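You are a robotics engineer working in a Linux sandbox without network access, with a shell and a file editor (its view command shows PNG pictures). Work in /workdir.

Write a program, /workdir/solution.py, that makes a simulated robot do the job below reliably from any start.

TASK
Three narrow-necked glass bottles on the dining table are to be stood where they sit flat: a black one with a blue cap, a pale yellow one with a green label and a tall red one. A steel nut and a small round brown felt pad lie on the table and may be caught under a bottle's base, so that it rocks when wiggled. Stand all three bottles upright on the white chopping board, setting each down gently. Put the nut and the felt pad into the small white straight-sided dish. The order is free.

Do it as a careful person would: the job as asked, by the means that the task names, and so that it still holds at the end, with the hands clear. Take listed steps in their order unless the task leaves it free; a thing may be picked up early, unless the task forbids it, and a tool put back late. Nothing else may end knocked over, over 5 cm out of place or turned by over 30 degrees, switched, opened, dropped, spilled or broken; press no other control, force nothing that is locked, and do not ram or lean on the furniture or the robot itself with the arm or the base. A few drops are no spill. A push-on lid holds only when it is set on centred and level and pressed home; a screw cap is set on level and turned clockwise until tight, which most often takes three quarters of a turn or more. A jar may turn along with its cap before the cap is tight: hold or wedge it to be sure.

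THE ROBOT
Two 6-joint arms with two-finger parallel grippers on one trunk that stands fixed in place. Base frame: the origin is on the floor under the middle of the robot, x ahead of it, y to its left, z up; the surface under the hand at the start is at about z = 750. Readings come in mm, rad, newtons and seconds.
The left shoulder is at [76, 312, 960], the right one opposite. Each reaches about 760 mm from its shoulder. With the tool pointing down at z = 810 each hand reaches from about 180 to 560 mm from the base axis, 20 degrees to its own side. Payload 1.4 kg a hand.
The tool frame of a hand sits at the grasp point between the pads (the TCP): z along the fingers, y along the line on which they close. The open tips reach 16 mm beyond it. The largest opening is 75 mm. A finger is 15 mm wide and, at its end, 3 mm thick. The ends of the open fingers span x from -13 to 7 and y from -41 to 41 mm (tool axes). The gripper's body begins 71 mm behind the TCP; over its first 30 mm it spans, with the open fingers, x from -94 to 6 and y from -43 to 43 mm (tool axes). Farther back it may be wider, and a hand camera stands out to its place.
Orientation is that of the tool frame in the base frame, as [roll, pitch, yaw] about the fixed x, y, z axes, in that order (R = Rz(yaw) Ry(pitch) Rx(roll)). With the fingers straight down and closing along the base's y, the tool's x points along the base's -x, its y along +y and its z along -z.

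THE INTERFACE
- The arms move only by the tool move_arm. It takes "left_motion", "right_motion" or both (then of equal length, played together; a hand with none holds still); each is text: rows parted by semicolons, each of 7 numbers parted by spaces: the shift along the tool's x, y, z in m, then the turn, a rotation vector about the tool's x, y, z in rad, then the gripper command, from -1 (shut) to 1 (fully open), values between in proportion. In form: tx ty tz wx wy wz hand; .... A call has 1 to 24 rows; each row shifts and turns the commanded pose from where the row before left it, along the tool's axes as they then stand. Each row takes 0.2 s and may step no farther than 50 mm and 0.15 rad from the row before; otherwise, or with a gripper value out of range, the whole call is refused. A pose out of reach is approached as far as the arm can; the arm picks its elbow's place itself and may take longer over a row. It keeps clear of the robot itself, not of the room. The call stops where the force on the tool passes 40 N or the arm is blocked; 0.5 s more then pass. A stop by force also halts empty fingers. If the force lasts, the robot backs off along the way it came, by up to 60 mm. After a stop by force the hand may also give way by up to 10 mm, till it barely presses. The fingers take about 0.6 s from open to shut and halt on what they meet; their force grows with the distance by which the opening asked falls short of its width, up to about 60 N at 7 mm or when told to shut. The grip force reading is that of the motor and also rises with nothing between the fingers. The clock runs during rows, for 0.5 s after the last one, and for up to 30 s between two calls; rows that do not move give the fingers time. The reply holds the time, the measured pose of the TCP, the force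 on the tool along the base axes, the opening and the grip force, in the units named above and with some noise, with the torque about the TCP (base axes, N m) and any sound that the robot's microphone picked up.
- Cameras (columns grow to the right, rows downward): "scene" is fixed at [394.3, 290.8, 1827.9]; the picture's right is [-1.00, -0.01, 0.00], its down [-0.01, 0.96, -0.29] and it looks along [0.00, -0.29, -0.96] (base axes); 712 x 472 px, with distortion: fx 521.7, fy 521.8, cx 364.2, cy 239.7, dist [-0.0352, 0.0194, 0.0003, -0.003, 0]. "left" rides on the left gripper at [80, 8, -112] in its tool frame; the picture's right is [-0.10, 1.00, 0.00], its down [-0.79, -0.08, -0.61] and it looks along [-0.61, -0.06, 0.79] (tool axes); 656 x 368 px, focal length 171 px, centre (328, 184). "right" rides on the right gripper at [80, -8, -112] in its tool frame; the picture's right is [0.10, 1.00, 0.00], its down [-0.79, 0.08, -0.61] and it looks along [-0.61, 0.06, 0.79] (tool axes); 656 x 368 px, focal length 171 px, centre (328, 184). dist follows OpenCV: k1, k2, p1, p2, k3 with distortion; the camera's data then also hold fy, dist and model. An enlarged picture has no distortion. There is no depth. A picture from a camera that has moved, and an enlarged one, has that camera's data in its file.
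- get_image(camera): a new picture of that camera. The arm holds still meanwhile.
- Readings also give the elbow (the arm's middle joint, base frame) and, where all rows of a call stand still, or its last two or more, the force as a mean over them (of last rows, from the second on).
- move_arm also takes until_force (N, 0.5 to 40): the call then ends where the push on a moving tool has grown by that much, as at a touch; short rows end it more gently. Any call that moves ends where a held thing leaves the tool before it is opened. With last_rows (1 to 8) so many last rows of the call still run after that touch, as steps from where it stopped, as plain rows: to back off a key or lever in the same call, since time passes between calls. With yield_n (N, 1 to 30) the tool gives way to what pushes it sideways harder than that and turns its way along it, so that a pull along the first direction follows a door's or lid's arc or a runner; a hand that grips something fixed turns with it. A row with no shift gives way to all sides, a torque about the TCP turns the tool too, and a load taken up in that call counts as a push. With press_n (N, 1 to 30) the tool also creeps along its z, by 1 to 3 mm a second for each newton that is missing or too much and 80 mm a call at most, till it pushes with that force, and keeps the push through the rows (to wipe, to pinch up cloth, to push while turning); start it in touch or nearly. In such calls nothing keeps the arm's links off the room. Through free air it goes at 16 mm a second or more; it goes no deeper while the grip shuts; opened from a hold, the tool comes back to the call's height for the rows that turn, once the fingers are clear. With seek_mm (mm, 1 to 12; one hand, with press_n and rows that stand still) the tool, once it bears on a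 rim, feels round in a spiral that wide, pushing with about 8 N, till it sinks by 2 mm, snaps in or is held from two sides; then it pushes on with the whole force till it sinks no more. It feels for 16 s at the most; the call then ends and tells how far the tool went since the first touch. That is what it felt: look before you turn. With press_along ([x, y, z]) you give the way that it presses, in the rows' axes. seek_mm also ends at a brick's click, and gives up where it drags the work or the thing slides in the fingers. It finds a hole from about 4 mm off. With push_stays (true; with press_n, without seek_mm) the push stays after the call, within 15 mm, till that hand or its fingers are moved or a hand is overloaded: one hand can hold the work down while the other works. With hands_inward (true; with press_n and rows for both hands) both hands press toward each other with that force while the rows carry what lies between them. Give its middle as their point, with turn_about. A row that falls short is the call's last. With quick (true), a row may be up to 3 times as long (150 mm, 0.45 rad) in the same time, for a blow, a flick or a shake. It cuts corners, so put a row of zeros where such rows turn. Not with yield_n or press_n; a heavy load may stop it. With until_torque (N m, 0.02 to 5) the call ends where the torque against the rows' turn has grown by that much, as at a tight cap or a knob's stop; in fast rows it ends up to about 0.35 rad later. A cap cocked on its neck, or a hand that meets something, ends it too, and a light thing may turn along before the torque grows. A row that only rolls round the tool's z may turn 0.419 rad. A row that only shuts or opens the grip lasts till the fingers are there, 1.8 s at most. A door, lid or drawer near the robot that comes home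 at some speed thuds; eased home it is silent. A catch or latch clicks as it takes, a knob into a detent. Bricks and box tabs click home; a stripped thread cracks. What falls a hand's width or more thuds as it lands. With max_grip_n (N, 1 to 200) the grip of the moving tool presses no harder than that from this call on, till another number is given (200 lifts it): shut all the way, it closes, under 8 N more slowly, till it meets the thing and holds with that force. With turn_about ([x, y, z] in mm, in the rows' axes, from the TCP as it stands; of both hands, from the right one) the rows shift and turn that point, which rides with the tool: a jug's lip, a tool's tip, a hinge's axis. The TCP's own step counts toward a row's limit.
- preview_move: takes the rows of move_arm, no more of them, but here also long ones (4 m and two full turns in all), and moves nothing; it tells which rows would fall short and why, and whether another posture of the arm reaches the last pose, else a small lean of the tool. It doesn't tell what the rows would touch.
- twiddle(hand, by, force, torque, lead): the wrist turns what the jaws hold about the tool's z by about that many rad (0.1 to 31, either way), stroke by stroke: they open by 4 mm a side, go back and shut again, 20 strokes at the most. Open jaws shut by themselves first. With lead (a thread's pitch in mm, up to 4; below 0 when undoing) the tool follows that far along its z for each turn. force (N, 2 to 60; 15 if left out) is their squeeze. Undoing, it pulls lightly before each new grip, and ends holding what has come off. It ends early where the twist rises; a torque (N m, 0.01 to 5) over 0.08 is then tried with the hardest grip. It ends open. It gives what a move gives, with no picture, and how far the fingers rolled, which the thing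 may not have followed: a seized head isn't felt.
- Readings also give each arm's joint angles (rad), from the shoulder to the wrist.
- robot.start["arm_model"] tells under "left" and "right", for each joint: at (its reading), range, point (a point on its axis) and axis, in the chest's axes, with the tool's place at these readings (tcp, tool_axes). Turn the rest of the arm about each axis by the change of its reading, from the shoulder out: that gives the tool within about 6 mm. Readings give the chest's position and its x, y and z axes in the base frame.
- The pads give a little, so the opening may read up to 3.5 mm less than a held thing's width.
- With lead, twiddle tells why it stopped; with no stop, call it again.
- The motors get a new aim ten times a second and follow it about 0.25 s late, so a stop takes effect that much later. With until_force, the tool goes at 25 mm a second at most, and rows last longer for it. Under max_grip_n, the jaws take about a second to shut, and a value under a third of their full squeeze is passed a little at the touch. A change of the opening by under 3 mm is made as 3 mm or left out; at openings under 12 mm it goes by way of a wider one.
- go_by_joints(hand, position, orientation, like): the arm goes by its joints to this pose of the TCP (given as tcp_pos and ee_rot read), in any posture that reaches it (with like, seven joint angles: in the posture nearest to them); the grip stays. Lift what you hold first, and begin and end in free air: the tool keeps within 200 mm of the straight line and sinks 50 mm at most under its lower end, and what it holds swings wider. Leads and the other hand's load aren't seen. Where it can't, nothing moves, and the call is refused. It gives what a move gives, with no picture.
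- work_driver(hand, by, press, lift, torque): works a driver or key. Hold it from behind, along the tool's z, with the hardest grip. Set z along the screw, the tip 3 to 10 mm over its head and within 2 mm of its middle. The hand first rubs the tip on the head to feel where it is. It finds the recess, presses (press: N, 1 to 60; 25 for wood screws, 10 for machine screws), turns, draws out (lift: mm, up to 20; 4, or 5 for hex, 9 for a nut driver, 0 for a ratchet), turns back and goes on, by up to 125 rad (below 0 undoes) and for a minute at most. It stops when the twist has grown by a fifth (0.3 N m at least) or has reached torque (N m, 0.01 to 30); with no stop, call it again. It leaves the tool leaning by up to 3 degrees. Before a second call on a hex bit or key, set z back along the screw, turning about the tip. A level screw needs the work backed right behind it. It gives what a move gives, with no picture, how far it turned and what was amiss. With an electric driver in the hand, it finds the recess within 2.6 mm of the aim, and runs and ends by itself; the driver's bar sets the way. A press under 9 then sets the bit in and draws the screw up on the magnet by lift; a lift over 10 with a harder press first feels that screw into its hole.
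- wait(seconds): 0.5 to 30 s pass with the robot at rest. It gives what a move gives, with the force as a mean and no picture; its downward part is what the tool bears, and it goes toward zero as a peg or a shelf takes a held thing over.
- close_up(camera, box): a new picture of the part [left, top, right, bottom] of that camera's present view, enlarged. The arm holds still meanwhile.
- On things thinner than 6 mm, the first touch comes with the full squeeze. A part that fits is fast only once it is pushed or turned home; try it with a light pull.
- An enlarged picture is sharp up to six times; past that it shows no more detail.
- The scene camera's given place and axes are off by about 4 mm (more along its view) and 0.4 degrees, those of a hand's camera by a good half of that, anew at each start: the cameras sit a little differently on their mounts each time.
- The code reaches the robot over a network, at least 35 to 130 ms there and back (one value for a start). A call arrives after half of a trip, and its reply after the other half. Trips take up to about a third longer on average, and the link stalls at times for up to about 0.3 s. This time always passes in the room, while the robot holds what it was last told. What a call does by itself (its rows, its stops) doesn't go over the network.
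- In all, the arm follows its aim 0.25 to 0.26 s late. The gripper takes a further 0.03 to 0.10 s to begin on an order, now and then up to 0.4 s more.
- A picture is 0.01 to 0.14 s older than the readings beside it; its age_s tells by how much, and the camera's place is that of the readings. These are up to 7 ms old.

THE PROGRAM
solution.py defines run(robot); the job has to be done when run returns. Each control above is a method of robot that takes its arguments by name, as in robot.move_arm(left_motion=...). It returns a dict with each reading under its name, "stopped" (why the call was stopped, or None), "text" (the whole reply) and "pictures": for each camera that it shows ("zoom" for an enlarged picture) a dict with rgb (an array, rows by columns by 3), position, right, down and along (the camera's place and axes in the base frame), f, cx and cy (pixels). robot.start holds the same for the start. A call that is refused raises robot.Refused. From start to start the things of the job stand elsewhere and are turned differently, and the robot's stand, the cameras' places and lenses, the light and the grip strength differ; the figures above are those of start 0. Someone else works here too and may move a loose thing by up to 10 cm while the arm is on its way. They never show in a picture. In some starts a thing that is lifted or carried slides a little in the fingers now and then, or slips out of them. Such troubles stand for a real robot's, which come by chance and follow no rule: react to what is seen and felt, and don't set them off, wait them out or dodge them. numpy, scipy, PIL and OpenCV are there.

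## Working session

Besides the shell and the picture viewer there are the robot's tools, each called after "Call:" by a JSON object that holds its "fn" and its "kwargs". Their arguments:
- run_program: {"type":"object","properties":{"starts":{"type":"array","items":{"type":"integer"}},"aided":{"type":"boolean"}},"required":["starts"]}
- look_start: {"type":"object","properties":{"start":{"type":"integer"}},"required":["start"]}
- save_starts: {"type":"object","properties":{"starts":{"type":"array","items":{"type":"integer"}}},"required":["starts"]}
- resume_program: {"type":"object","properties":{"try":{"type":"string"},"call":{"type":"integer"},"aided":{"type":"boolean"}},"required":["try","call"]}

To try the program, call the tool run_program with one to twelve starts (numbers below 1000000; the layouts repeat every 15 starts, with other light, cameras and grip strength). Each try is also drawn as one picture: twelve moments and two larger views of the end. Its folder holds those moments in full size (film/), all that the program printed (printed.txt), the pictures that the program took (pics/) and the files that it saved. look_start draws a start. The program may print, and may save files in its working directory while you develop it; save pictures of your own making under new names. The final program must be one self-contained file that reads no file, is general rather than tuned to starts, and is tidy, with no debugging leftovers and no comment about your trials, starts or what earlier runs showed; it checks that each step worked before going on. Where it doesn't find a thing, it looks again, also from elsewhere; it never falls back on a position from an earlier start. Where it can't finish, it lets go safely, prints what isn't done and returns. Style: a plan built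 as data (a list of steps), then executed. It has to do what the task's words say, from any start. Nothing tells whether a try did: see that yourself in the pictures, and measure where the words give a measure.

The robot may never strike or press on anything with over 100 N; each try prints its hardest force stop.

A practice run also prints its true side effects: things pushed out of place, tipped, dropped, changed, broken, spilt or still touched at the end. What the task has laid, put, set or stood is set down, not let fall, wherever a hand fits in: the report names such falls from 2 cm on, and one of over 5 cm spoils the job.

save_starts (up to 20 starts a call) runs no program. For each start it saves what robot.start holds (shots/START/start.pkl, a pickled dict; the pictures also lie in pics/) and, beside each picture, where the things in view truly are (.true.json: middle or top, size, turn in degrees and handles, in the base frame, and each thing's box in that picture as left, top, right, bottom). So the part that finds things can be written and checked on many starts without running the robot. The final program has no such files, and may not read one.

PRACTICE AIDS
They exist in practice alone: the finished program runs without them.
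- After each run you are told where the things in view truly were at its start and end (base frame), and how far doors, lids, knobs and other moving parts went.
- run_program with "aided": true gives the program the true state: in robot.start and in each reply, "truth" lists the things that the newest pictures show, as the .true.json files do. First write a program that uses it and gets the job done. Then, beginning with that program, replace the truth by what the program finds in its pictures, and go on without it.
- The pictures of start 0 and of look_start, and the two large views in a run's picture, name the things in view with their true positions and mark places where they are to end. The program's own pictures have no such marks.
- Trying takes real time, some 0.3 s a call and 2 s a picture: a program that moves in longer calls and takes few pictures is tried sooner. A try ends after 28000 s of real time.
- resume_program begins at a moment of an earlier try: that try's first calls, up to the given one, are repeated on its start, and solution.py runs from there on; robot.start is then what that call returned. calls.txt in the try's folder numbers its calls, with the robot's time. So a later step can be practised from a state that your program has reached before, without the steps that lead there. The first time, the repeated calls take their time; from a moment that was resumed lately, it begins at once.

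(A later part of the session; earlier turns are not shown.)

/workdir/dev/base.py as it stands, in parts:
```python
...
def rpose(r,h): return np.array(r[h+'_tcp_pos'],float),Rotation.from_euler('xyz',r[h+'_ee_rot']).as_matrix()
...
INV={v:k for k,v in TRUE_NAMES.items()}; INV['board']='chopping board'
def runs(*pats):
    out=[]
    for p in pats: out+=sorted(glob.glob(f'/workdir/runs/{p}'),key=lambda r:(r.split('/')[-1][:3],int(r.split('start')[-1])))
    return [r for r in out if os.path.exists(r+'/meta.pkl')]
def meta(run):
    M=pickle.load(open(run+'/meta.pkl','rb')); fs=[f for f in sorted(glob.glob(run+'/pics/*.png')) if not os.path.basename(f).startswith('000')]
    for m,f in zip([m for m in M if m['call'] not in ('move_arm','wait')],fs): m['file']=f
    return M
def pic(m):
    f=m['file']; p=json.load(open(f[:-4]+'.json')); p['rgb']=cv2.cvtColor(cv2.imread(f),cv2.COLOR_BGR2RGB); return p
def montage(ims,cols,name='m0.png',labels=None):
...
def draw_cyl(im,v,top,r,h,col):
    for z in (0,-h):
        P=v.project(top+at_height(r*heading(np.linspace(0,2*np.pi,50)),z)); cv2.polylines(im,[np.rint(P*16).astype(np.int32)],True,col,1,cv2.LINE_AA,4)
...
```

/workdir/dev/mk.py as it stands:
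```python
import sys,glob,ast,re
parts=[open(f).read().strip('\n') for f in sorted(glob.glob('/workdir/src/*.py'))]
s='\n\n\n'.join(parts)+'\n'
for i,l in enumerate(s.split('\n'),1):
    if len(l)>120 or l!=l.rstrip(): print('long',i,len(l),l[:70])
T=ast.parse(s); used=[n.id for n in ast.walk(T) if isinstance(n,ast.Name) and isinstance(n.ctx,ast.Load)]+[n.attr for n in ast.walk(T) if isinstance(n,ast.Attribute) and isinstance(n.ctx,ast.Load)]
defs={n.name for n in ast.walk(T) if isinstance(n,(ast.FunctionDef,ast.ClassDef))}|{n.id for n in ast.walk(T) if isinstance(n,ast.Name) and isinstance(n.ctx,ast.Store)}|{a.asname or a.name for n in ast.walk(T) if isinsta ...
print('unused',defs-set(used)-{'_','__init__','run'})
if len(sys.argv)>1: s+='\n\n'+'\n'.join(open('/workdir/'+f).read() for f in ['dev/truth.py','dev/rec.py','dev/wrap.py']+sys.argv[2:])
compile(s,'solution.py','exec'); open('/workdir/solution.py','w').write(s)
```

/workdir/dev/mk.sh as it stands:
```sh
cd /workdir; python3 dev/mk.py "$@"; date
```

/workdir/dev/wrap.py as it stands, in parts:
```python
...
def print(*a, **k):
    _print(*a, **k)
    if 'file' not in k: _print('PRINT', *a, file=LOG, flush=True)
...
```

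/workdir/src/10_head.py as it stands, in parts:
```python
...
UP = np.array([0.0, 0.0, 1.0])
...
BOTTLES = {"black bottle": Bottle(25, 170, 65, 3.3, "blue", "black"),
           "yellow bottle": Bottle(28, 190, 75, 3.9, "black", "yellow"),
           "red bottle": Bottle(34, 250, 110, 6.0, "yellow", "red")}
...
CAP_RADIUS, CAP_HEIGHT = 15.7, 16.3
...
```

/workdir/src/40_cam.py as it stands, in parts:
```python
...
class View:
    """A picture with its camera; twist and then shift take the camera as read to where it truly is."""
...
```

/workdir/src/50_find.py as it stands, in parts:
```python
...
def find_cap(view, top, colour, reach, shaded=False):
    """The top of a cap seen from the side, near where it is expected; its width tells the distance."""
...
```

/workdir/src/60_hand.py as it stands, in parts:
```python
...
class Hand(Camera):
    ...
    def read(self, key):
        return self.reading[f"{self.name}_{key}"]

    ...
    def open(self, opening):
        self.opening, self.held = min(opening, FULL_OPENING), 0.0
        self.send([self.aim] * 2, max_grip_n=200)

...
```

View /workdir/m1.png

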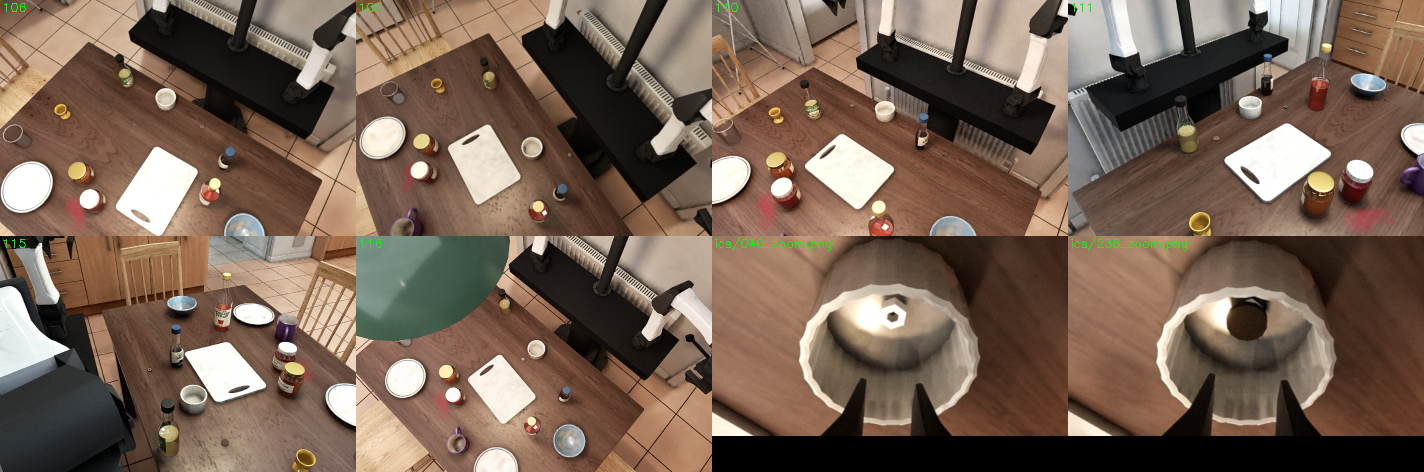

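Call:
{"fn": "save_starts", "kwargs": {"starts": [200,201,202,203,204,205,206,207,208,209,210,211,212,213,214,215,216,217,218,219]}}

```text
shots/200: start.pkl, pics/000_scene.true.json, pics/000_right.true.json, pics/000_left.true.json
shots/201: start.pkl, pics/000_scene.true.json, pics/000_right.true.json, pics/000_left.true.json
shots/202: start.pkl, pics/000_scene.true.json, pics/000_right.true.json, pics/000_left.true.json
shots/203: start.pkl, pics/000_scene.true.json, pics/000_right.true.json, pics/000_left.true.json
shots/204: start.pkl, pics/000_scene.true.json, pics/000_right.true.json, pics/000_left.true.json
shots/205: start.pkl, pics/000_scene.true.json, pics/000_right.true.json, pics/000_left.true.json
shots/206: start.pkl, pics/000_scene.true.json, pics/000_right.true.json, pics/000_left.true.json
shots/207: start.pkl, pics/000_scene.true.json, pics/000_right.true.json, pics/000_left.true.json
shots/208: start.pkl, pics/000_scene.true.json, pics/000_right.true.json, pics/000_left.true.json
shots/209: start.pkl, pics/000_scene.true.json, pics/000_right.true.json, pics/000_left.true.json
shots/210: start.pkl, pics/000_scene.true.json, pics/000_right.true.json, pics/000_left.true.json
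shots/211: start.pkl, pics/000_scene.true.json, pics/000_right.true.json, pics/000_left.true.json
shots/212: start.pkl, pics/000_scene.true.json, pics/000_right.true.json, pics/000_left.true.json
shots/213: start.pkl, pics/000_scene.true.json, pics/000_right.true.json, pics/000_left.true.json
shots/214: start.pkl, pics/000_scene.true.json, pics/000_right.true.json, pics/000_left.true.json
shots/215: start.pkl, pics/000_scene.true.json, pics/000_right.true.json, pics/000_left.true.json
shots/216: start.pkl, pics/000_scene.true.json, pics/000_right.true.json, pics/000_left.true.json
shots/217: start.pkl, pics/000_scene.true.json, pics/000_right.true.json, pics/000_left.true.json
shots/218: start.pkl, pics/000_scene.true.json, pics/000_right.true.json, pics/000_left.true.json
shots/219: start.pkl, pics/000_scene.true.json, pics/000_right.true.json, pics/000_left.true.json
```

Call:
{"fn": "save_starts", "kwargs": {"starts": [220,221,222,223,224,225,226,227,228,229,230,231,232,233,234,235,236,237,238,239]}}

```text
shots/220: start.pkl, pics/000_scene.true.json, pics/000_right.true.json, pics/000_left.true.json
shots/221: start.pkl, pics/000_scene.true.json, pics/000_right.true.json, pics/000_left.true.json
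shots/222: start.pkl, pics/000_scene.true.json, pics/000_right.true.json, pics/000_left.true.json
shots/223: start.pkl, pics/000_scene.true.json, pics/000_right.true.json, pics/000_left.true.json
shots/224: start.pkl, pics/000_scene.true.json, pics/000_right.true.json, pics/000_left.true.json
shots/225: start.pkl, pics/000_scene.true.json, pics/000_right.true.json, pics/000_left.true.json
shots/226: start.pkl, pics/000_scene.true.json, pics/000_right.true.json, pics/000_left.true.json
shots/227: start.pkl, pics/000_scene.true.json, pics/000_right.true.json, pics/000_left.true.json
shots/228: start.pkl, pics/000_scene.true.json, pics/000_right.true.json, pics/000_left.true.json
shots/229: start.pkl, pics/000_scene.true.json, pics/000_right.true.json, pics/000_left.true.json
shots/230: start.pkl, pics/000_scene.true.json, pics/000_right.true.json, pics/000_left.true.json
shots/231: start.pkl, pics/000_scene.true.json, pics/000_right.true.json, pics/000_left.true.json
shots/232: start.pkl, pics/000_scene.true.json, pics/000_right.true.json, pics/000_left.true.json
shots/233: start.pkl, pics/000_scene.true.json, pics/000_right.true.json, pics/000_left.true.json
shots/234: start.pkl, pics/000_scene.true.json, pics/000_right.true.json, pics/000_left.true.json
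shots/235: start.pkl, pics/000_scene.true.json, pics/000_right.true.json, pics/000_left.true.json
shots/236: start.pkl, pics/000_scene.true.json, pics/000_right.true.json, pics/000_left.true.json
shots/237: start.pkl, pics/000_scene.true.json, pics/000_right.true.json, pics/000_left.true.json
shots/238: start.pkl, pics/000_scene.true.json, pics/000_right.true.json, pics/000_left.true.json
shots/239: start.pkl, pics/000_scene.true.json, pics/000_right.true.json, pics/000_left.true.json
```

Call:
{"fn": "save_starts", "kwargs": {"starts": [240,241,242,243,244,245,246,247,248,249,250,251,252,253,254,255,256,257,258,259]}}

```text
shots/240: start.pkl, pics/000_scene.true.json, pics/000_right.true.json, pics/000_left.true.json
shots/241: start.pkl, pics/000_scene.true.json, pics/000_right.true.json, pics/000_left.true.json
shots/242: start.pkl, pics/000_scene.true.json, pics/000_right.true.json, pics/000_left.true.json
shots/243: start.pkl, pics/000_scene.true.json, pics/000_right.true.json, pics/000_left.true.json
shots/244: start.pkl, pics/000_scene.true.json, pics/000_right.true.json, pics/000_left.true.json
shots/245: start.pkl, pics/000_scene.true.json, pics/000_right.true.json, pics/000_left.true.json
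shots/246: start.pkl, pics/000_scene.true.json, pics/000_right.true.json, pics/000_left.true.json
shots/247: start.pkl, pics/000_scene.true.json, pics/000_right.true.json, pics/000_left.true.json
shots/248: start.pkl, pics/000_scene.true.json, pics/000_right.true.json, pics/000_left.true.json
shots/249: start.pkl, pics/000_scene.true.json, pics/000_right.true.json, pics/000_left.true.json
shots/250: start.pkl, pics/000_scene.true.json, pics/000_right.true.json, pics/000_left.true.json
shots/251: start.pkl, pics/000_scene.true.json, pics/000_right.true.json, pics/000_left.true.json
shots/252: start.pkl, pics/000_scene.true.json, pics/000_right.true.json, pics/000_left.true.json
shots/253: start.pkl, pics/000_scene.true.json, pics/000_right.true.json, pics/000_left.true.json
shots/254: start.pkl, pics/000_scene.true.json, pics/000_right.true.json, pics/000_left.true.json
shots/255: start.pkl, pics/000_scene.true.json, pics/000_right.true.json, pics/000_left.true.json
shots/256: start.pkl, pics/000_scene.true.json, pics/000_right.true.json, pics/000_left.true.json
shots/257: start.pkl, pics/000_scene.true.json, pics/000_right.true.json, pics/000_left.true.json
shots/258: start.pkl, pics/000_scene.true.json, pics/000_right.true.json, pics/000_left.true.json
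shots/259: start.pkl, pics/000_scene.true.json, pics/000_right.true.json, pics/000_left.true.json
```

```bash
cd /workdir; python3 - <<'E'
exec(open('dev/base.py').read())
ims=[];lab=[];rows=[]
for s in sorted(int(d.split('/')[-1]) for d in glob.glob('shots/*')):
    p=json.load(open(f'shots/{s}/pics/000_scene.json')); T=json.load(open(f'shots/{s}/pics/000_scene.true.json'))['things']
    names={t['name'] for t in T}; miss=[k[:3] for k,v in INV.items() if v not in names]
    rows.append((round(np.degrees(np.arcsin(-p['along'][2]))),s,np.round(p['position']).astype(int),round(p['f']),miss))
    if s>=200: ims.append(cv2.resize(cv2.imread(f'shots/{s}/pics/000_scene.png')[...,::-1],(156,104),interpolation=cv2.INTER_AREA)); lab.append(s)
rows.sort(key=lambda r:r[0])
print(len(rows)); print('; '.join(f'{r[1]}:{r[0]}°{list(map(int,r[2]))}f{r[3]}{r[4] or ""}' for r in rows[:22])); print([r[0] for r in rows]); print([(r[1],r[4]) for r in rows if r[4]])
montage(ims,10,'m1.png',labels=lab)
E
```

```text
75
12:35°[822, 680, 1483]f612; 6:37°[952, 335, 1483]f612; 246:38°[633, -760, 1407]f518; 229:40°[670, -663, 1426]f568; 200:42°[696, 566, 1501]f524; 217:42°[1051, 26, 1477]f593; 244:43°[972, 199, 1482]f559; 209:47°[751, 500, 1576]f536; 215:47°[729, 506, 1550]f510; 230:47°[948, -466, 1590]f509; 218:55°[803, 586, 1900]f612; 235:57°[813, -332, 1667]f531; 238:63°[735, 486, 2088]f612; 1:64°[653, 320, 1842]f583; 237:64°[63, 247, 1798]f612; 206:65°[168, 324, 1808]f588; 256:65°[660, 291, 1850]f588; 5:66°[702, -502, 2107]f610; 210:66°[612, 376, 1784]f551; 216:66°[186, 306, 1834]f608; 220:67°[234, 359, 1827]f570; 239:67°[540, 471, 2070]f612
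[35, 37, 38, 40, 42, 42, 43, 47, 47, 47, 55, 57, 63, 64, 64, 65, 65, 66, 66, 66, 67, 67, 67, 67, 68, 68, 68, 68, 68, 69, 69, 69, 69, 69, 70, 70, 70, 70, 71, 71, 71, 71, 71, 71, 71, 72, 72, 72, 72, 72, 73, 73, 73, 73, 73, 73, 74, 75, 75, 75, 75, 76, 77, 77, 77, 78, 79, 79, 79, 79, 80, 80, 81, 81, 87]
[]
```

View /workdir/m1.png

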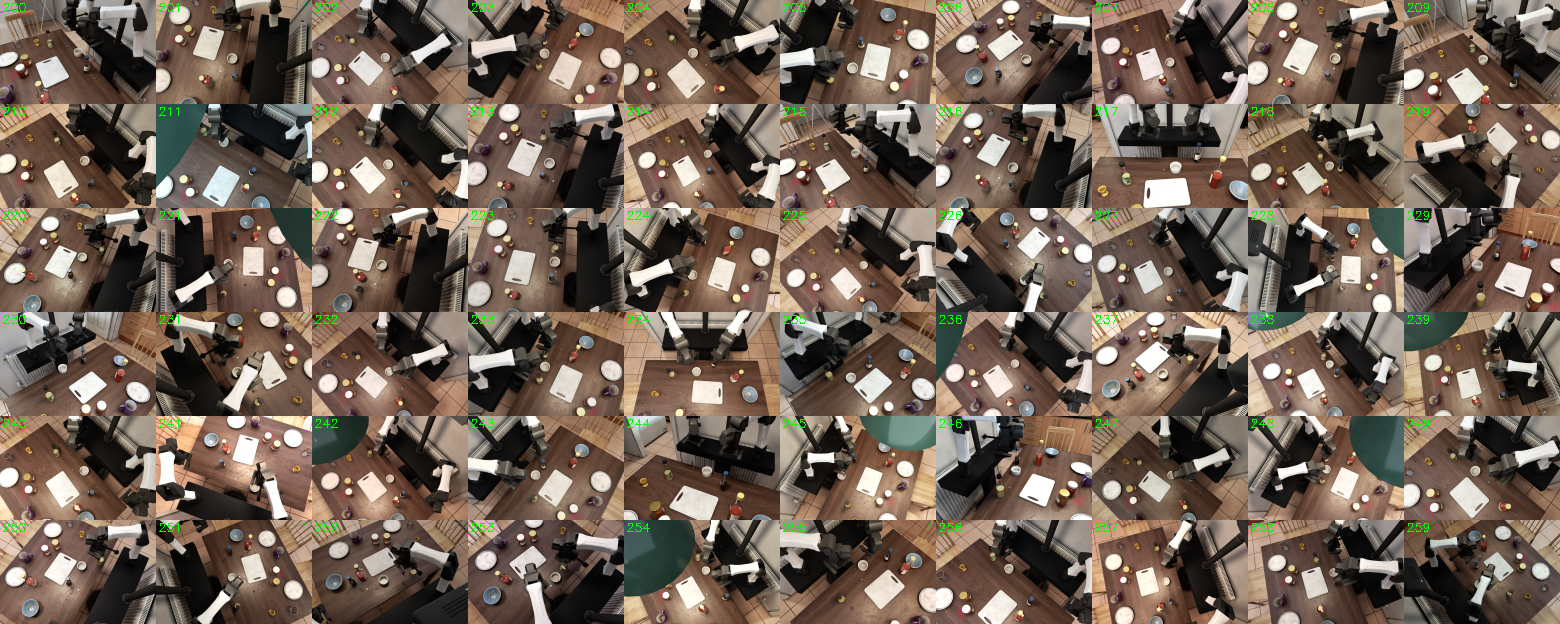

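```bash
cd /workdir; cp solution.py dev/good_v1.py
sh dev/mk.sh dev
```

```text
unused set()
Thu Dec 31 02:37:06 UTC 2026
```

Call:
{"fn": "run_program", "kwargs": {"starts": [246,229,200,217,244,230,211,254,248,241,252,209], "aided": true}}

```text
start 246: the program ran to its end; ended at 236 s after 214 calls; force stops 0; side effects: none; picture: runs/019_start246/film.png
truly, at the start (base frame, mm): soy sauce bottle middle [303.0, 114.0, 835.0], turned 169.0 degrees; chopping board middle [575.0, -137.0, 755.0], turned -96.0 degrees; steel nut middle [425.0, 90.0, 753.0], turned -158.0 degrees; ramekin middle [346.0, -26.0, 773.0], turned -130.0 degrees; salad dressing bottle middle [339.0, -297.0, 845.0], turned -144.0 degrees; felt pad middle [369.0, -212.0, 752.0], turned 156.0 degrees; rosehip syrup bottle middle [503.0, 180.0, 875.0], turned -155.0 degrees; egg cup middle [600.0, -450.0, 776.0], turned -90.0 degrees
truly, at the end (base frame, mm): soy sauce bottle middle [625.0, -123.0, 846.0], turned 126.0 degrees; chopping board middle [575.0, -137.0, 755.0], turned -96.0 degrees; steel nut middle [344.0, -25.0, 761.0], turned -176.0 degrees; ramekin middle [346.0, -26.0, 773.0], turned -130.0 degrees; salad dressing bottle middle [536.0, -162.0, 856.0], turned -123.0 degrees; felt pad middle [345.0, -28.0, 756.0], turned -146.0 degrees; rosehip syrup bottle middle [543.0, -67.0, 886.0], turned -177.0 degrees
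Done: the bottles stand on the board, and the nut and the felt pad lie in the dish.

start 229: the program ran to its end; ended at 255 s after 226 calls; force stops 0; side effects: none; picture: runs/019_start229/film.png
truly, at the start (base frame, mm): soy sauce bottle middle [396.0, 112.0, 835.0], turned -47.0 degrees; chopping board middle [590.0, -30.0, 755.0], turned -90.0 degrees; steel nut middle [508.0, 188.0, 753.0], turned -43.0 degrees; ramekin middle [300.0, -60.0, 773.0], turned 66.0 degrees; salad dressing bottle middle [472.0, -316.0, 845.0], turned -125.0 degrees; felt pad middle [285.0, -195.0, 752.0], turned -43.0 degrees; rosehip syrup bottle middle [596.0, 231.0, 875.0], turned 151.0 degrees
truly, at the end (base frame, mm): soy sauce bottle middle [550.0, 7.0, 846.0], turned -47.0 degrees; chopping board middle [590.0, -30.0, 755.0], turned -90.0 degrees; steel nut middle [294.0, -57.0, 761.0], turned -128.0 degrees; ramekin middle [300.0, -60.0, 773.0], turned 66.0 degrees; salad dressing bottle middle [608.0, -48.0, 856.0], turned -126.0 degrees; felt pad middle [296.0, -62.0, 756.0], turned -26.0 degrees; rosehip syrup bottle middle [631.0, 58.0, 886.0], turned 136.0 degrees
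yellow bottle: the right hand lost its grip
Done: the bottles stand on the board, and the nut and the felt pad lie in the dish.

start 200: the program ran to its end; ended at 235 s after 204 calls; force stops 0; side effects: none; picture: runs/019_start200/film.png
truly, at the start (base frame, mm): soy sauce bottle middle [342.0, 70.0, 835.0], turned -180.0 degrees; chopping board middle [590.0, -80.0, 755.0], turned -90.0 degrees; steel nut middle [323.0, 169.0, 753.0], turned 43.0 degrees; ramekin middle [297.0, -146.0, 773.0], turned 167.0 degrees; salad dressing bottle middle [487.0, -390.0, 845.0], turned 154.0 degrees; felt pad middle [343.0, -302.0, 752.0], turned -94.0 degrees; rosehip syrup bottle middle [712.0, 180.0, 875.0], turned -117.0 degrees
truly, at the end (base frame, mm): soy sauce bottle middle [551.0, 0.0, 846.0], turned -172.0 degrees; chopping board middle [590.0, -80.0, 755.0], turned -90.0 degrees; steel nut middle [296.0, -145.0, 761.0], turned 4.0 degrees; ramekin middle [297.0, -146.0, 773.0], turned 167.0 degrees; salad dressing bottle middle [549.0, -117.0, 856.0], turned -174.0 degrees; felt pad middle [295.0, -149.0, 756.0], turned -46.0 degrees; rosehip syrup bottle middle [637.0, -50.0, 886.0], turned -138.0 degrees
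Done: the bottles stand on the board, and the nut and the felt pad lie in the dish.

start 217: the program ran to its end; ended at 325 s after 256 calls; force stops 0; side effects: none; picture: runs/019_start217/film.png
truly, at the start (base frame, mm): soy sauce bottle middle [288.0, 222.0, 835.0], turned 125.0 degrees; chopping board middle [586.0, -7.0, 755.0], turned -85.0 degrees; steel nut middle [415.0, 263.0, 753.0], turned 127.0 degrees; ramekin middle [390.0, 53.0, 773.0], turned -115.0 degrees; salad dressing bottle middle [513.0, -271.0, 845.0], turned 51.0 degrees; felt pad middle [394.0, -36.0, 752.0], turned 79.0 degrees; rosehip syrup bottle middle [524.0, 311.0, 875.0], turned -72.0 degrees
truly, at the end (base frame, mm): soy sauce bottle middle [532.0, 64.0, 846.0], turned 161.0 degrees; chopping board middle [586.0, -7.0, 755.0], turned -85.0 degrees; steel nut middle [385.0, 56.0, 761.0], turned 96.0 degrees; ramekin middle [390.0, 53.0, 773.0], turned -115.0 degrees; salad dressing bottle middle [551.0, -46.0, 856.0], turned 75.0 degrees; felt pad middle [387.0, 58.0, 756.0], turned 162.0 degrees; rosehip syrup bottle middle [620.0, 25.0, 886.0], turned -99.0 degrees
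black bottle: the right hand lost its grip
black bottle: the right hand lost its grip
Done: the bottles stand on the board, and the nut and the felt pad lie in the dish.

start 244: the program ran to its end; ended at 240 s after 215 calls; force stops 0; side effects: none; picture: runs/019_start244/film.png
truly, at the start (base frame, mm): soy sauce bottle middle [396.0, 112.0, 835.0], turned -47.0 degrees; chopping board middle [590.0, -30.0, 755.0], turned -90.0 degrees; steel nut middle [508.0, 188.0, 753.0], turned -43.0 degrees; ramekin middle [300.0, -60.0, 773.0], turned 66.0 degrees; salad dressing bottle middle [472.0, -316.0, 845.0], turned -125.0 degrees; felt pad middle [285.0, -195.0, 752.0], turned -43.0 degrees; rosehip syrup bottle middle [596.0, 231.0, 875.0], turned 151.0 degrees
truly, at the end (base frame, mm): soy sauce bottle middle [545.0, 52.0, 846.0], turned -45.0 degrees; chopping board middle [590.0, -30.0, 755.0], turned -90.0 degrees; steel nut middle [298.0, -61.0, 761.0], turned -124.0 degrees; ramekin middle [300.0, -61.0, 773.0], turned 66.0 degrees; salad dressing bottle middle [540.0, -64.0, 856.0], turned -96.0 degrees; felt pad middle [298.0, -66.0, 756.0], turned 35.0 degrees; rosehip syrup bottle middle [625.0, -1.0, 886.0], turned 131.0 degrees
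felt pad: the felt pad is not where it was seen
Done: the bottles stand on the board, and the nut and the felt pad lie in the dish.

start 230: the program ran to its end; ended at 334 s after 289 calls; force stops 0; side effects: board was pushed out of place; picture: runs/019_start230/film.png
truly, at the start (base frame, mm): soy sauce bottle middle [342.0, 70.0, 835.0], turned -180.0 degrees; chopping board middle [590.0, -80.0, 755.0], turned -90.0 degrees; steel nut middle [323.0, 169.0, 753.0], turned 43.0 degrees; ramekin middle [297.0, -146.0, 773.0], turned 167.0 degrees; salad dressing bottle middle [487.0, -390.0, 845.0], turned 154.0 degrees; felt pad middle [343.0, -302.0, 752.0], turned -94.0 degrees; rosehip syrup bottle middle [712.0, 180.0, 875.0], turned -117.0 degrees
truly, at the end (base frame, mm): soy sauce bottle middle [585.0, 42.0, 846.0], turned -167.0 degrees; chopping board middle [613.0, -4.0, 755.0], turned -105.0 degrees; steel nut middle [297.0, -143.0, 760.0], turned 4.0 degrees; ramekin middle [297.0, -146.0, 773.0], turned 167.0 degrees; salad dressing bottle middle [601.0, -48.0, 856.0], turned -136.0 degrees; felt pad middle [289.0, -153.0, 756.0], turned -1.0 degrees; rosehip syrup bottle middle [673.0, 73.0, 886.0], turned -124.0 degrees
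yellow bottle: the right hand lost its grip
yellow bottle: the board has been moved
Done: the bottles stand on the board, and the nut and the felt pad lie in the dish.

start 211: the program ran to its end; ended at 397 s after 323 calls; force stops 0; side effects: none; picture: runs/019_start211/film.png
truly, at the start (base frame, mm): soy sauce bottle middle [414.0, 216.0, 835.0], turned 47.0 degrees; chopping board middle [633.0, 58.0, 755.0], turned 3.0 degrees; steel nut middle [328.0, 60.0, 753.0], turned 49.0 degrees; ramekin middle [312.0, -130.0, 773.0], turned -10.0 degrees; salad dressing bottle middle [330.0, -327.0, 845.0], turned -176.0 degrees; felt pad middle [488.0, -301.0, 752.0], turned -66.0 degrees; rosehip syrup bottle middle [553.0, 230.0, 875.0], turned 31.0 degrees; used cereal bowl middle [600.0, 400.0, 780.0], turned -90.0 degrees
truly, at the end (base frame, mm): soy sauce bottle middle [551.0, 103.0, 846.0], turned 37.0 degrees; chopping board middle [633.0, 58.0, 755.0], turned 3.0 degrees; steel nut middle [309.0, -132.0, 761.0], turned 31.0 degrees; ramekin middle [312.0, -130.0, 773.0], turned -10.0 degrees; salad dressing bottle middle [559.0, 22.0, 856.0], turned -168.0 degrees; felt pad middle [308.0, -134.0, 756.0], turned -59.0 degrees; rosehip syrup bottle middle [645.0, 79.0, 886.0], turned 18.0 degrees
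yellow bottle: the yellow bottle is not where it was seen
felt pad: the fingers missed the felt pad
Done: the bottles stand on the board, and the nut and the felt pad lie in the dish.

start 254: the program ran to its end; ended at 262 s after 220 calls; force stops 0; side effects: none; picture: runs/019_start254/film.png
truly, at the start (base frame, mm): soy sauce bottle middle [321.0, 297.0, 835.0], turned 147.0 degrees; chopping board middle [590.0, 70.0, 755.0], turned -90.0 degrees; steel nut middle [454.0, 174.0, 753.0], turned -46.0 degrees; ramekin middle [338.0, -37.0, 773.0], turned -59.0 degrees; salad dressing bottle middle [338.0, -205.0, 845.0], turned 174.0 degrees; felt pad middle [306.0, -134.0, 752.0], turned 42.0 degrees; rosehip syrup bottle middle [566.0, 275.0, 875.0], turned -99.0 degrees
truly, at the end (base frame, mm): soy sauce bottle middle [547.0, 149.0, 846.0], turned 123.0 degrees; chopping board middle [590.0, 70.0, 755.0], turned -90.0 degrees; steel nut middle [334.0, -36.0, 757.0], turned -71.0 degrees; ramekin middle [338.0, -37.0, 773.0], turned -59.0 degrees; salad dressing bottle middle [538.0, 34.0, 856.0], turned -155.0 degrees; felt pad middle [334.0, -47.0, 761.0], turned 145.0 degrees; rosehip syrup bottle middle [632.0, 99.0, 886.0], turned -115.0 degrees
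Done: the bottles stand on the board, and the nut and the felt pad lie in the dish.

start 248: the program ran to its end; ended at 266 s after 232 calls; force stops 0; side effects: none; picture: runs/019_start248/film.png
truly, at the start (base frame, mm): soy sauce bottle middle [301.0, 165.0, 835.0], turned 91.0 degrees; chopping board middle [579.0, 25.0, 755.0], turned -91.0 degrees; steel nut middle [413.0, 296.0, 753.0], turned -90.0 degrees; ramekin middle [353.0, 68.0, 773.0], turned 62.0 degrees; salad dressing bottle middle [369.0, -60.0, 845.0], turned -9.0 degrees; felt pad middle [353.0, -257.0, 752.0], turned 67.0 degrees; rosehip syrup bottle middle [546.0, 246.0, 875.0], turned -99.0 degrees
truly, at the end (base frame, mm): soy sauce bottle middle [625.0, 48.0, 846.0], turned 60.0 degrees; chopping board middle [579.0, 25.0, 755.0], turned -91.0 degrees; steel nut middle [348.0, 72.0, 761.0], turned -106.0 degrees; ramekin middle [353.0, 68.0, 773.0], turned 62.0 degrees; salad dressing bottle middle [520.0, -15.0, 856.0], turned 7.0 degrees; felt pad middle [351.0, 64.0, 756.0], turned 112.0 degrees; rosehip syrup bottle middle [535.0, 91.0, 886.0], turned -116.0 degrees
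nut: the nut is not where it was seen
Done: the bottles stand on the board, and the nut and the felt pad lie in the dish.

start 241: the program ran to its end; ended at 268 s after 230 calls; force stops 0; side effects: none; picture: runs/019_start241/film.png
truly, at the start (base frame, mm): soy sauce bottle middle [414.0, 216.0, 835.0], turned 46.0 degrees; chopping board middle [633.0, 58.0, 755.0], turned 3.0 degrees; steel nut middle [328.0, 60.0, 753.0], turned 49.0 degrees; ramekin middle [312.0, -130.0, 773.0], turned -10.0 degrees; salad dressing bottle middle [330.0, -327.0, 845.0], turned -176.0 degrees; felt pad middle [488.0, -301.0, 752.0], turned -66.0 degrees; rosehip syrup bottle middle [553.0, 230.0, 875.0], turned 31.0 degrees; used cereal bowl middle [600.0, 400.0, 780.0], turned -90.0 degrees
truly, at the end (base frame, mm): soy sauce bottle middle [552.0, 91.0, 846.0], turned 38.0 degrees; chopping board middle [633.0, 58.0, 755.0], turned 3.0 degrees; steel nut middle [313.0, -129.0, 761.0], turned 52.0 degrees; ramekin middle [312.0, -130.0, 773.0], turned -10.0 degrees; salad dressing bottle middle [588.0, 1.0, 856.0], turned -137.0 degrees; felt pad middle [306.0, -135.0, 756.0], turned -34.0 degrees; rosehip syrup bottle middle [656.0, 81.0, 886.0], turned 19.0 degrees
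nut: the nut is not where it was seen
Done: the bottles stand on the board, and the nut and the felt pad lie in the dish.

start 252: the program ran to its end; ended at 248 s after 215 calls; force stops 0; side effects: none; picture: runs/019_start252/film.png
truly, at the start (base frame, mm): soy sauce bottle middle [515.0, 223.0, 835.0], turned 150.0 degrees; chopping board middle [590.0, -80.0, 755.0], turned -90.0 degrees; steel nut middle [418.0, 147.0, 753.0], turned 84.0 degrees; ramekin middle [405.0, -11.0, 773.0], turned -66.0 degrees; salad dressing bottle middle [327.0, -260.0, 845.0], turned 73.0 degrees; felt pad middle [303.0, -149.0, 752.0], turned 48.0 degrees; rosehip syrup bottle middle [523.0, 132.0, 875.0], turned 21.0 degrees; used cereal bowl middle [600.0, 350.0, 780.0], turned -90.0 degrees
truly, at the end (base frame, mm): soy sauce bottle middle [552.0, 5.0, 846.0], turned 128.0 degrees; chopping board middle [590.0, -80.0, 755.0], turned -90.0 degrees; steel nut middle [403.0, -10.0, 761.0], turned 73.0 degrees; ramekin middle [405.0, -11.0, 773.0], turned -66.0 degrees; salad dressing bottle middle [545.0, -102.0, 856.0], turned 97.0 degrees; felt pad middle [400.0, -13.0, 756.0], turned 53.0 degrees; rosehip syrup bottle middle [633.0, -45.0, 886.0], turned 10.0 degrees
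Done: the bottles stand on the board, and the nut and the felt pad lie in the dish.

start 209: the program ran to its end; ended at 246 s after 209 calls; force stops 0; side effects: none; picture: runs/019_start209/film.png
truly, at the start (base frame, mm): soy sauce bottle middle [321.0, 297.0, 835.0], turned 147.0 degrees; chopping board middle [590.0, 70.0, 755.0], turned -90.0 degrees; steel nut middle [454.0, 174.0, 753.0], turned -46.0 degrees; ramekin middle [338.0, -37.0, 773.0], turned -59.0 degrees; salad dressing bottle middle [338.0, -205.0, 845.0], turned 174.0 degrees; felt pad middle [306.0, -134.0, 752.0], turned 42.0 degrees; rosehip syrup bottle middle [566.0, 275.0, 875.0], turned -99.0 degrees
truly, at the end (base frame, mm): soy sauce bottle middle [542.0, 154.0, 846.0], turned 124.0 degrees; chopping board middle [590.0, 70.0, 755.0], turned -90.0 degrees; steel nut middle [336.0, -34.0, 757.0], turned -70.0 degrees; ramekin middle [338.0, -37.0, 773.0], turned -59.0 degrees; salad dressing bottle middle [540.0, 34.0, 856.0], turned -154.0 degrees; felt pad middle [335.0, -45.0, 761.0], turned 146.0 degrees; rosehip syrup bottle middle [628.0, 102.0, 886.0], turned -116.0 degrees
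Done: the bottles stand on the board, and the nut and the felt pad lie in the dish.
```

```bash
cd /workdir; grep -v "scores" runs/019_start230/log.txt | sed 's/array//g' | head -42 | cut -c1-165
```

```text
 13 SURVEY dis [ 304 -148]7 bla [349  65]9 yel [ 493 -391]6 red [717 176]7 fel [ 349 -303]6 nut [329 165]7 board (([592., -80.]), 270, 140) clutter 21
== yellow bottle right [ 30. -12.  21.] [ 552. -108.] 8
 16 sight cap 1.02 miss [ 1.4  0.6 -7.8] rel [-9.8 -0.8 75.4] off [ -1 -14 -14  25  -1   1] | [ 487 -390  750  940] t0
 19 sight cap 1.01 miss [-2.4  0.3  3.8] rel [-16.9   0.3  26.8] off [  0   0 -15  11  -2  -8] | [ 487 -390  750  940] t0
 22 sight cap 1.02 miss [ 3.3 -1.3  0.4] rel [-16.   -0.1  -8. ] off [  2  -1 -14  11  -4  -9] | [ 487 -390  750  940] t0
 22 at        [ 490.7 -390.7  921.6] e [-0.4 -0.2 -1. ] w 0.0 -0.1 op 75.1 | [ 487 -390  750  940] t0
 23 shut      [ 490.8 -390.8  921.8] e [-0.3 -0.4 -0.8] w 0.0 -0.0 op 30.6 | [ 487 -390  750  940] t0
PRINT yellow bottle: the right hand lost its grip
 26 TROUBLE   [ 509.6 -395.9  963.3] e [-0.  0. -0.] w 0.0 0.5 op 0.0 | [ 484 -391  750  940] t0
 26 to open   [ 509.6 -395.9  963.3] e [-0.  0. -0.] w 0.0 0.5 op 0.0 | [ 484 -391  750  940] t0
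 27 opened    [ 509.8 -395.9  965.1] e [0.3 0.  1.8] w 0.0 0.5 op 74.5 | [ 484 -391  750  940] t0
 28 backed    [ 439.1 -380.3  997.9] e [ 1.4 -0.4  2.2] w 0.0 0.2 op 74.5 | [ 484 -391  750  940] t0
 38 SURVEY dis [ 304 -148]7 bla [349  65]9 yel [ 491 -391]7 red [717 176]7 fel [ 349 -303]6 nut [329 165]7 board (([592., -80.]), 270, 140) clutter 23
== yellow bottle right [30. 18. 21.] [ 552. -108.] 10
 41 sight cap 1.01 miss [ 4.1  2.2 -0.8] rel [-13.    1.4  73.2] off [ -3  -4 -16  10   7 -15] | [ 484 -391  750  940] t0
 44 sight cap 1.02 miss [-2.3 -1.1  2.9] rel [-16.6  -1.2  28.7] off [ -2   3 -17   7   9 -17] | [ 484 -391  750  940] t0
 47 sight cap 1.02 miss [ 0.1 -0.5  0.2] rel [-13.8  -0.1  -9. ] off [ -1   4 -18   6   7 -17] | [ 484 -391  750  940] t0
 47 at        [ 491.5 -391.2  923.6] e [0.3 0.1 0.3] w 0.0 0.6 op 74.5 | [ 484 -391  750  940] t0
 48 shut      [ 492.9 -391.8  924.3] e [ 1.8 -0.5  1. ] w 0.0 0.1 op 30.3 | [ 485 -391  750  940] t0
 52 taken     [ 503.9 -393.5  947.8] e [11.1 -1.8 18.3] w 3.1 3.1 op 30.6 | [ 492 -392  749  942] t2
 55 sl 0 0.25 foot 773 [ 496.  -393.7  947.4] e [ 3.3 -1.8  0.5] w 2.1 2.1 op 30.6 | [ 483 -391  749  942] t3
 58 sl 0 0.44 foot 772 [ 512.9 -302.2  946.3] e [-0.2 -4.4 -0.7] w 2.9 2.9 op 30.6 | [ 498 -303  749  942] t3
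 63 sl 0 0.52 foot 772 [ 532.1 -206.4  946.2] e [-1.2 -2.  -0.1] w 5.2 5.2 op 30.6 | [ 508 -213  747  947] t9
 69 sl 15 0.78 foot 757 [ 552.9 -108.2  946.2] e [-1.4  1.4 -0.4] w 6.2 6.2 op 30.6 | [ 511 -124  750  955] t22
 75 sl 15 0.34 foot 770 [ 533.7 -200.9  959. ] e [-0.   1.9 -2.9] w 4.4 4.4 op 30.3 | [ 522 -199  763  953] t0
 78 sl 15 0.32 foot 771 [ 512.1 -297.1  960. ] e [-1.2  0.2 -2.4] w 4.7 4.7 op 30.3 | [ 502 -295  764  955] t1
PRINT yellow bottle: the board has been moved
 79 TROUBLE   [ 492.4 -391.4  962.9] e [-0.6  0.4  0.6] w 5.1 5.1 op 30.3 | [ 484 -389  767  957] t0
 81 to open   [ 506.9 -385.1  944.2] e [-0.  0. -0.] w 0.0 -2.3 op 30.3 | [ 493 -387  749  944] t4
 82 opened    [ 501.8 -386.3  931. ] e [ -5.1  -1.2 -13.1] w 0.0 -0.8 op 74.8 | [ 487 -391  750  940] t0
 83 backed    [ 434.2 -411.   965.5] e [ 0.7 -1.4 -0.1] w 0.0 -0.1 op 74.8 | [ 487 -391  750  940] t0
 93 SURVEY dis [ 304 -148]7 bla [349  65]9 yel [ 493 -391]6 red [717 176]7 fel [ 349 -303]6 nut [329 165]7 board (([616.,  -4.]), 255, 140) clutter 22
== yellow bottle right [ 30. -42.  25.] [604.6 -46.5] 11
 96 sight cap 1.03 miss [ 1.  -1.9  1.4] rel [-12.   -5.2  72.7] off [ -4   1 -17   5   6 -25] | [ 487 -391  750  940] t0
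 99 sight cap 1.00 miss [-0.  -2.6  0.6] rel [-14.6   0.5  31.8] off [  0   2 -16   5   5 -23] | [ 487 -391  750  940] t0
102 sight cap 1.00 miss [ 1.  -1.5  0.1] rel [-15.2   1.4  -7.3] off [  1   1 -16   5   5 -23] | [ 487 -391  750  940] t0
102 at        [ 491.1 -392.3  923.4] e [-1.5 -0.8  0.1] w 0.0 -0.1 op 74.8 | [ 487 -391  750  940] t0
103 shut      [ 493.8 -392.8  924.5] e [ 1.2 -1.3  1.2] w 0.0 -0.2 op 30.6 | [ 487 -391  750  940] t0
105 taken     [ 493.8 -393.3  928.4] e [ 0.  -0.5 -1.1] w 5.5 5.5 op 30.6 | [ 486 -392  752  943] t1
108 sl 0 0.86 foot 774 [ 495.  -393.4  948.2] e [ 1.6 -0.8  1.3] w 4.7 4.7 op 30.6 | [ 489 -393  772  963] t0
111 sl 0 0.83 foot 771 [ 514.8 -320.1  945.7] e [-2.2 -0.4 -1. ] w 4.5 4.5 op 30.6 | [ 508 -322  771  961] t1
114 sl 0 0.88 foot 771 [ 544.4 -229.8  946. ] e [-2.2 -0.8 -0.8] w 5.0 5.1 op 30.6 | [ 538 -232  771  962] t1
```

```bash
cd /workdir; cat > dev/t_slide.py <<'E'
exec(open('dev/base.py').read())
ims=[];lab=[];S=[]
for run in runs('01[1-4]*','019*'):
    M={m['n']:m for m in meta(run)}
    for e in pickle.load(open(run+'/ev.pkl','rb')):
        if e[1]=='carry':
            m=M[e[4]]; v=View(pic(m)); p,R=rpose(m['last'],e[0]); top=p+17*UP
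            x=find_cap(v,top-8*UP,BOTTLES[e[5]].cap_colour,20,True)
            ray,w=x.point-v.position,top-v.position; z=w[2]-ray[2]*np.linalg.norm(w[:2])/np.linalg.norm(ray[:2])
            S.append((x.score,z,e[7]))
            if x.score<.72 or abs(z-e[7])>6:
                print(run[-12:],e[4],e[5][:3],f'{x.score:.2f} {z:.1f} was {e[7]:.0f}',end=' | ')
                im=v.rgb.copy(); draw_cyl(im,v,x.point,CAP_RADIUS,CAP_HEIGHT,(0,255,0)); ims.append(cv2.resize(im,(260,146))); lab.append(f'{run[-3:]} {e[4]} {x.score:.2f} {z:.0f}')
print(len(S),np.percentile(S,[0,1,5,50,95,100],axis=0)); montage(ims[:18],6,'m1.png',labels=lab)
E
python3 dev/t_slide.py
```

```text
s/011_start7 31 bla 0.69 4.2 was 0 | s/011_start7 34 bla 0.70 2.6 was 0 | /011_start12 29 yel 0.66 -3.6 was 0 | /011_start14 76 yel 0.70 1.1 was 0 | /011_start14 79 yel 0.69 -1.4 was 0 | /012_start14 76 yel 0.69 1.0 was 0 | /012_start14 79 yel 0.70 0.8 was 0 | /012_start23 91 bla 0.66 -2.7 was 0 | s/013_start2 447 bla 0.71 0.7 was 0 | s/013_start2 498 bla 0.66 -3.1 was 0 | s/013_start2 548 bla 0.68 0.9 was 0 | s/013_start2 551 bla 0.72 1.3 was 0 | s/013_start2 603 bla 0.71 -5.5 was 0 | s/013_start2 606 bla 0.72 -6.7 was 0 | s/013_start2 619 bla 0.79 -6.6 was 0 | s/013_start2 622 bla 0.74 -6.4 was 0 | s/013_start5 403 bla 0.88 -6.6 was 0 | s/013_start5 414 bla 0.86 -6.9 was 0 | s/013_start5 417 bla 0.89 -6.3 was 0 | /013_start14 109 yel 0.70 -1.0 was 0 | /013_start14 112 yel 0.72 -1.1 was 0 | s/014_start2 43 bla 0.72 -0.2 was 0 | /014_start11 72 bla 0.69 -7.9 was 0 | /014_start11 75 bla 0.74 -6.9 was 0 | /014_start11 80 bla 0.77 -8.7 was 0 | /014_start11 85 bla 0.75 -8.5 was 0 | 019_start230 55 yel 0.83 21.4 was 0 | 019_start230 58 yel 0.89 22.3 was 0 | 019_start230 63 yel 0.89 19.8 was 0 | 019_start230 75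 yel 0.95 22.9 was 15 | 019_start230 78 yel 0.93 23.7 was 15 | 019_start241 31 yel 0.68 -4.8 was 0 | 019_start246 30 bla 0.70 0.7 was 0 | 019_start246 33 bla 0.72 1.8 was 0 | 019_start248 28 bla 0.70 -0.9 was 0 | 019_start252 34 yel 0.69 -6.6 was 0 | 019_start252 37 yel 0.71 -5.2 was 0 | 019_start254 117 yel 0.70 -5.7 was 0 | 616 [[ 0.66 -8.7   0.  ]
 [ 0.69 -6.61  0.  ]
 [ 0.73 -3.93  0.  ]
 [ 0.85  0.14  0.  ]
 [ 0.93  5.62  4.33]
 [ 0.98 23.68 15.  ]]
```

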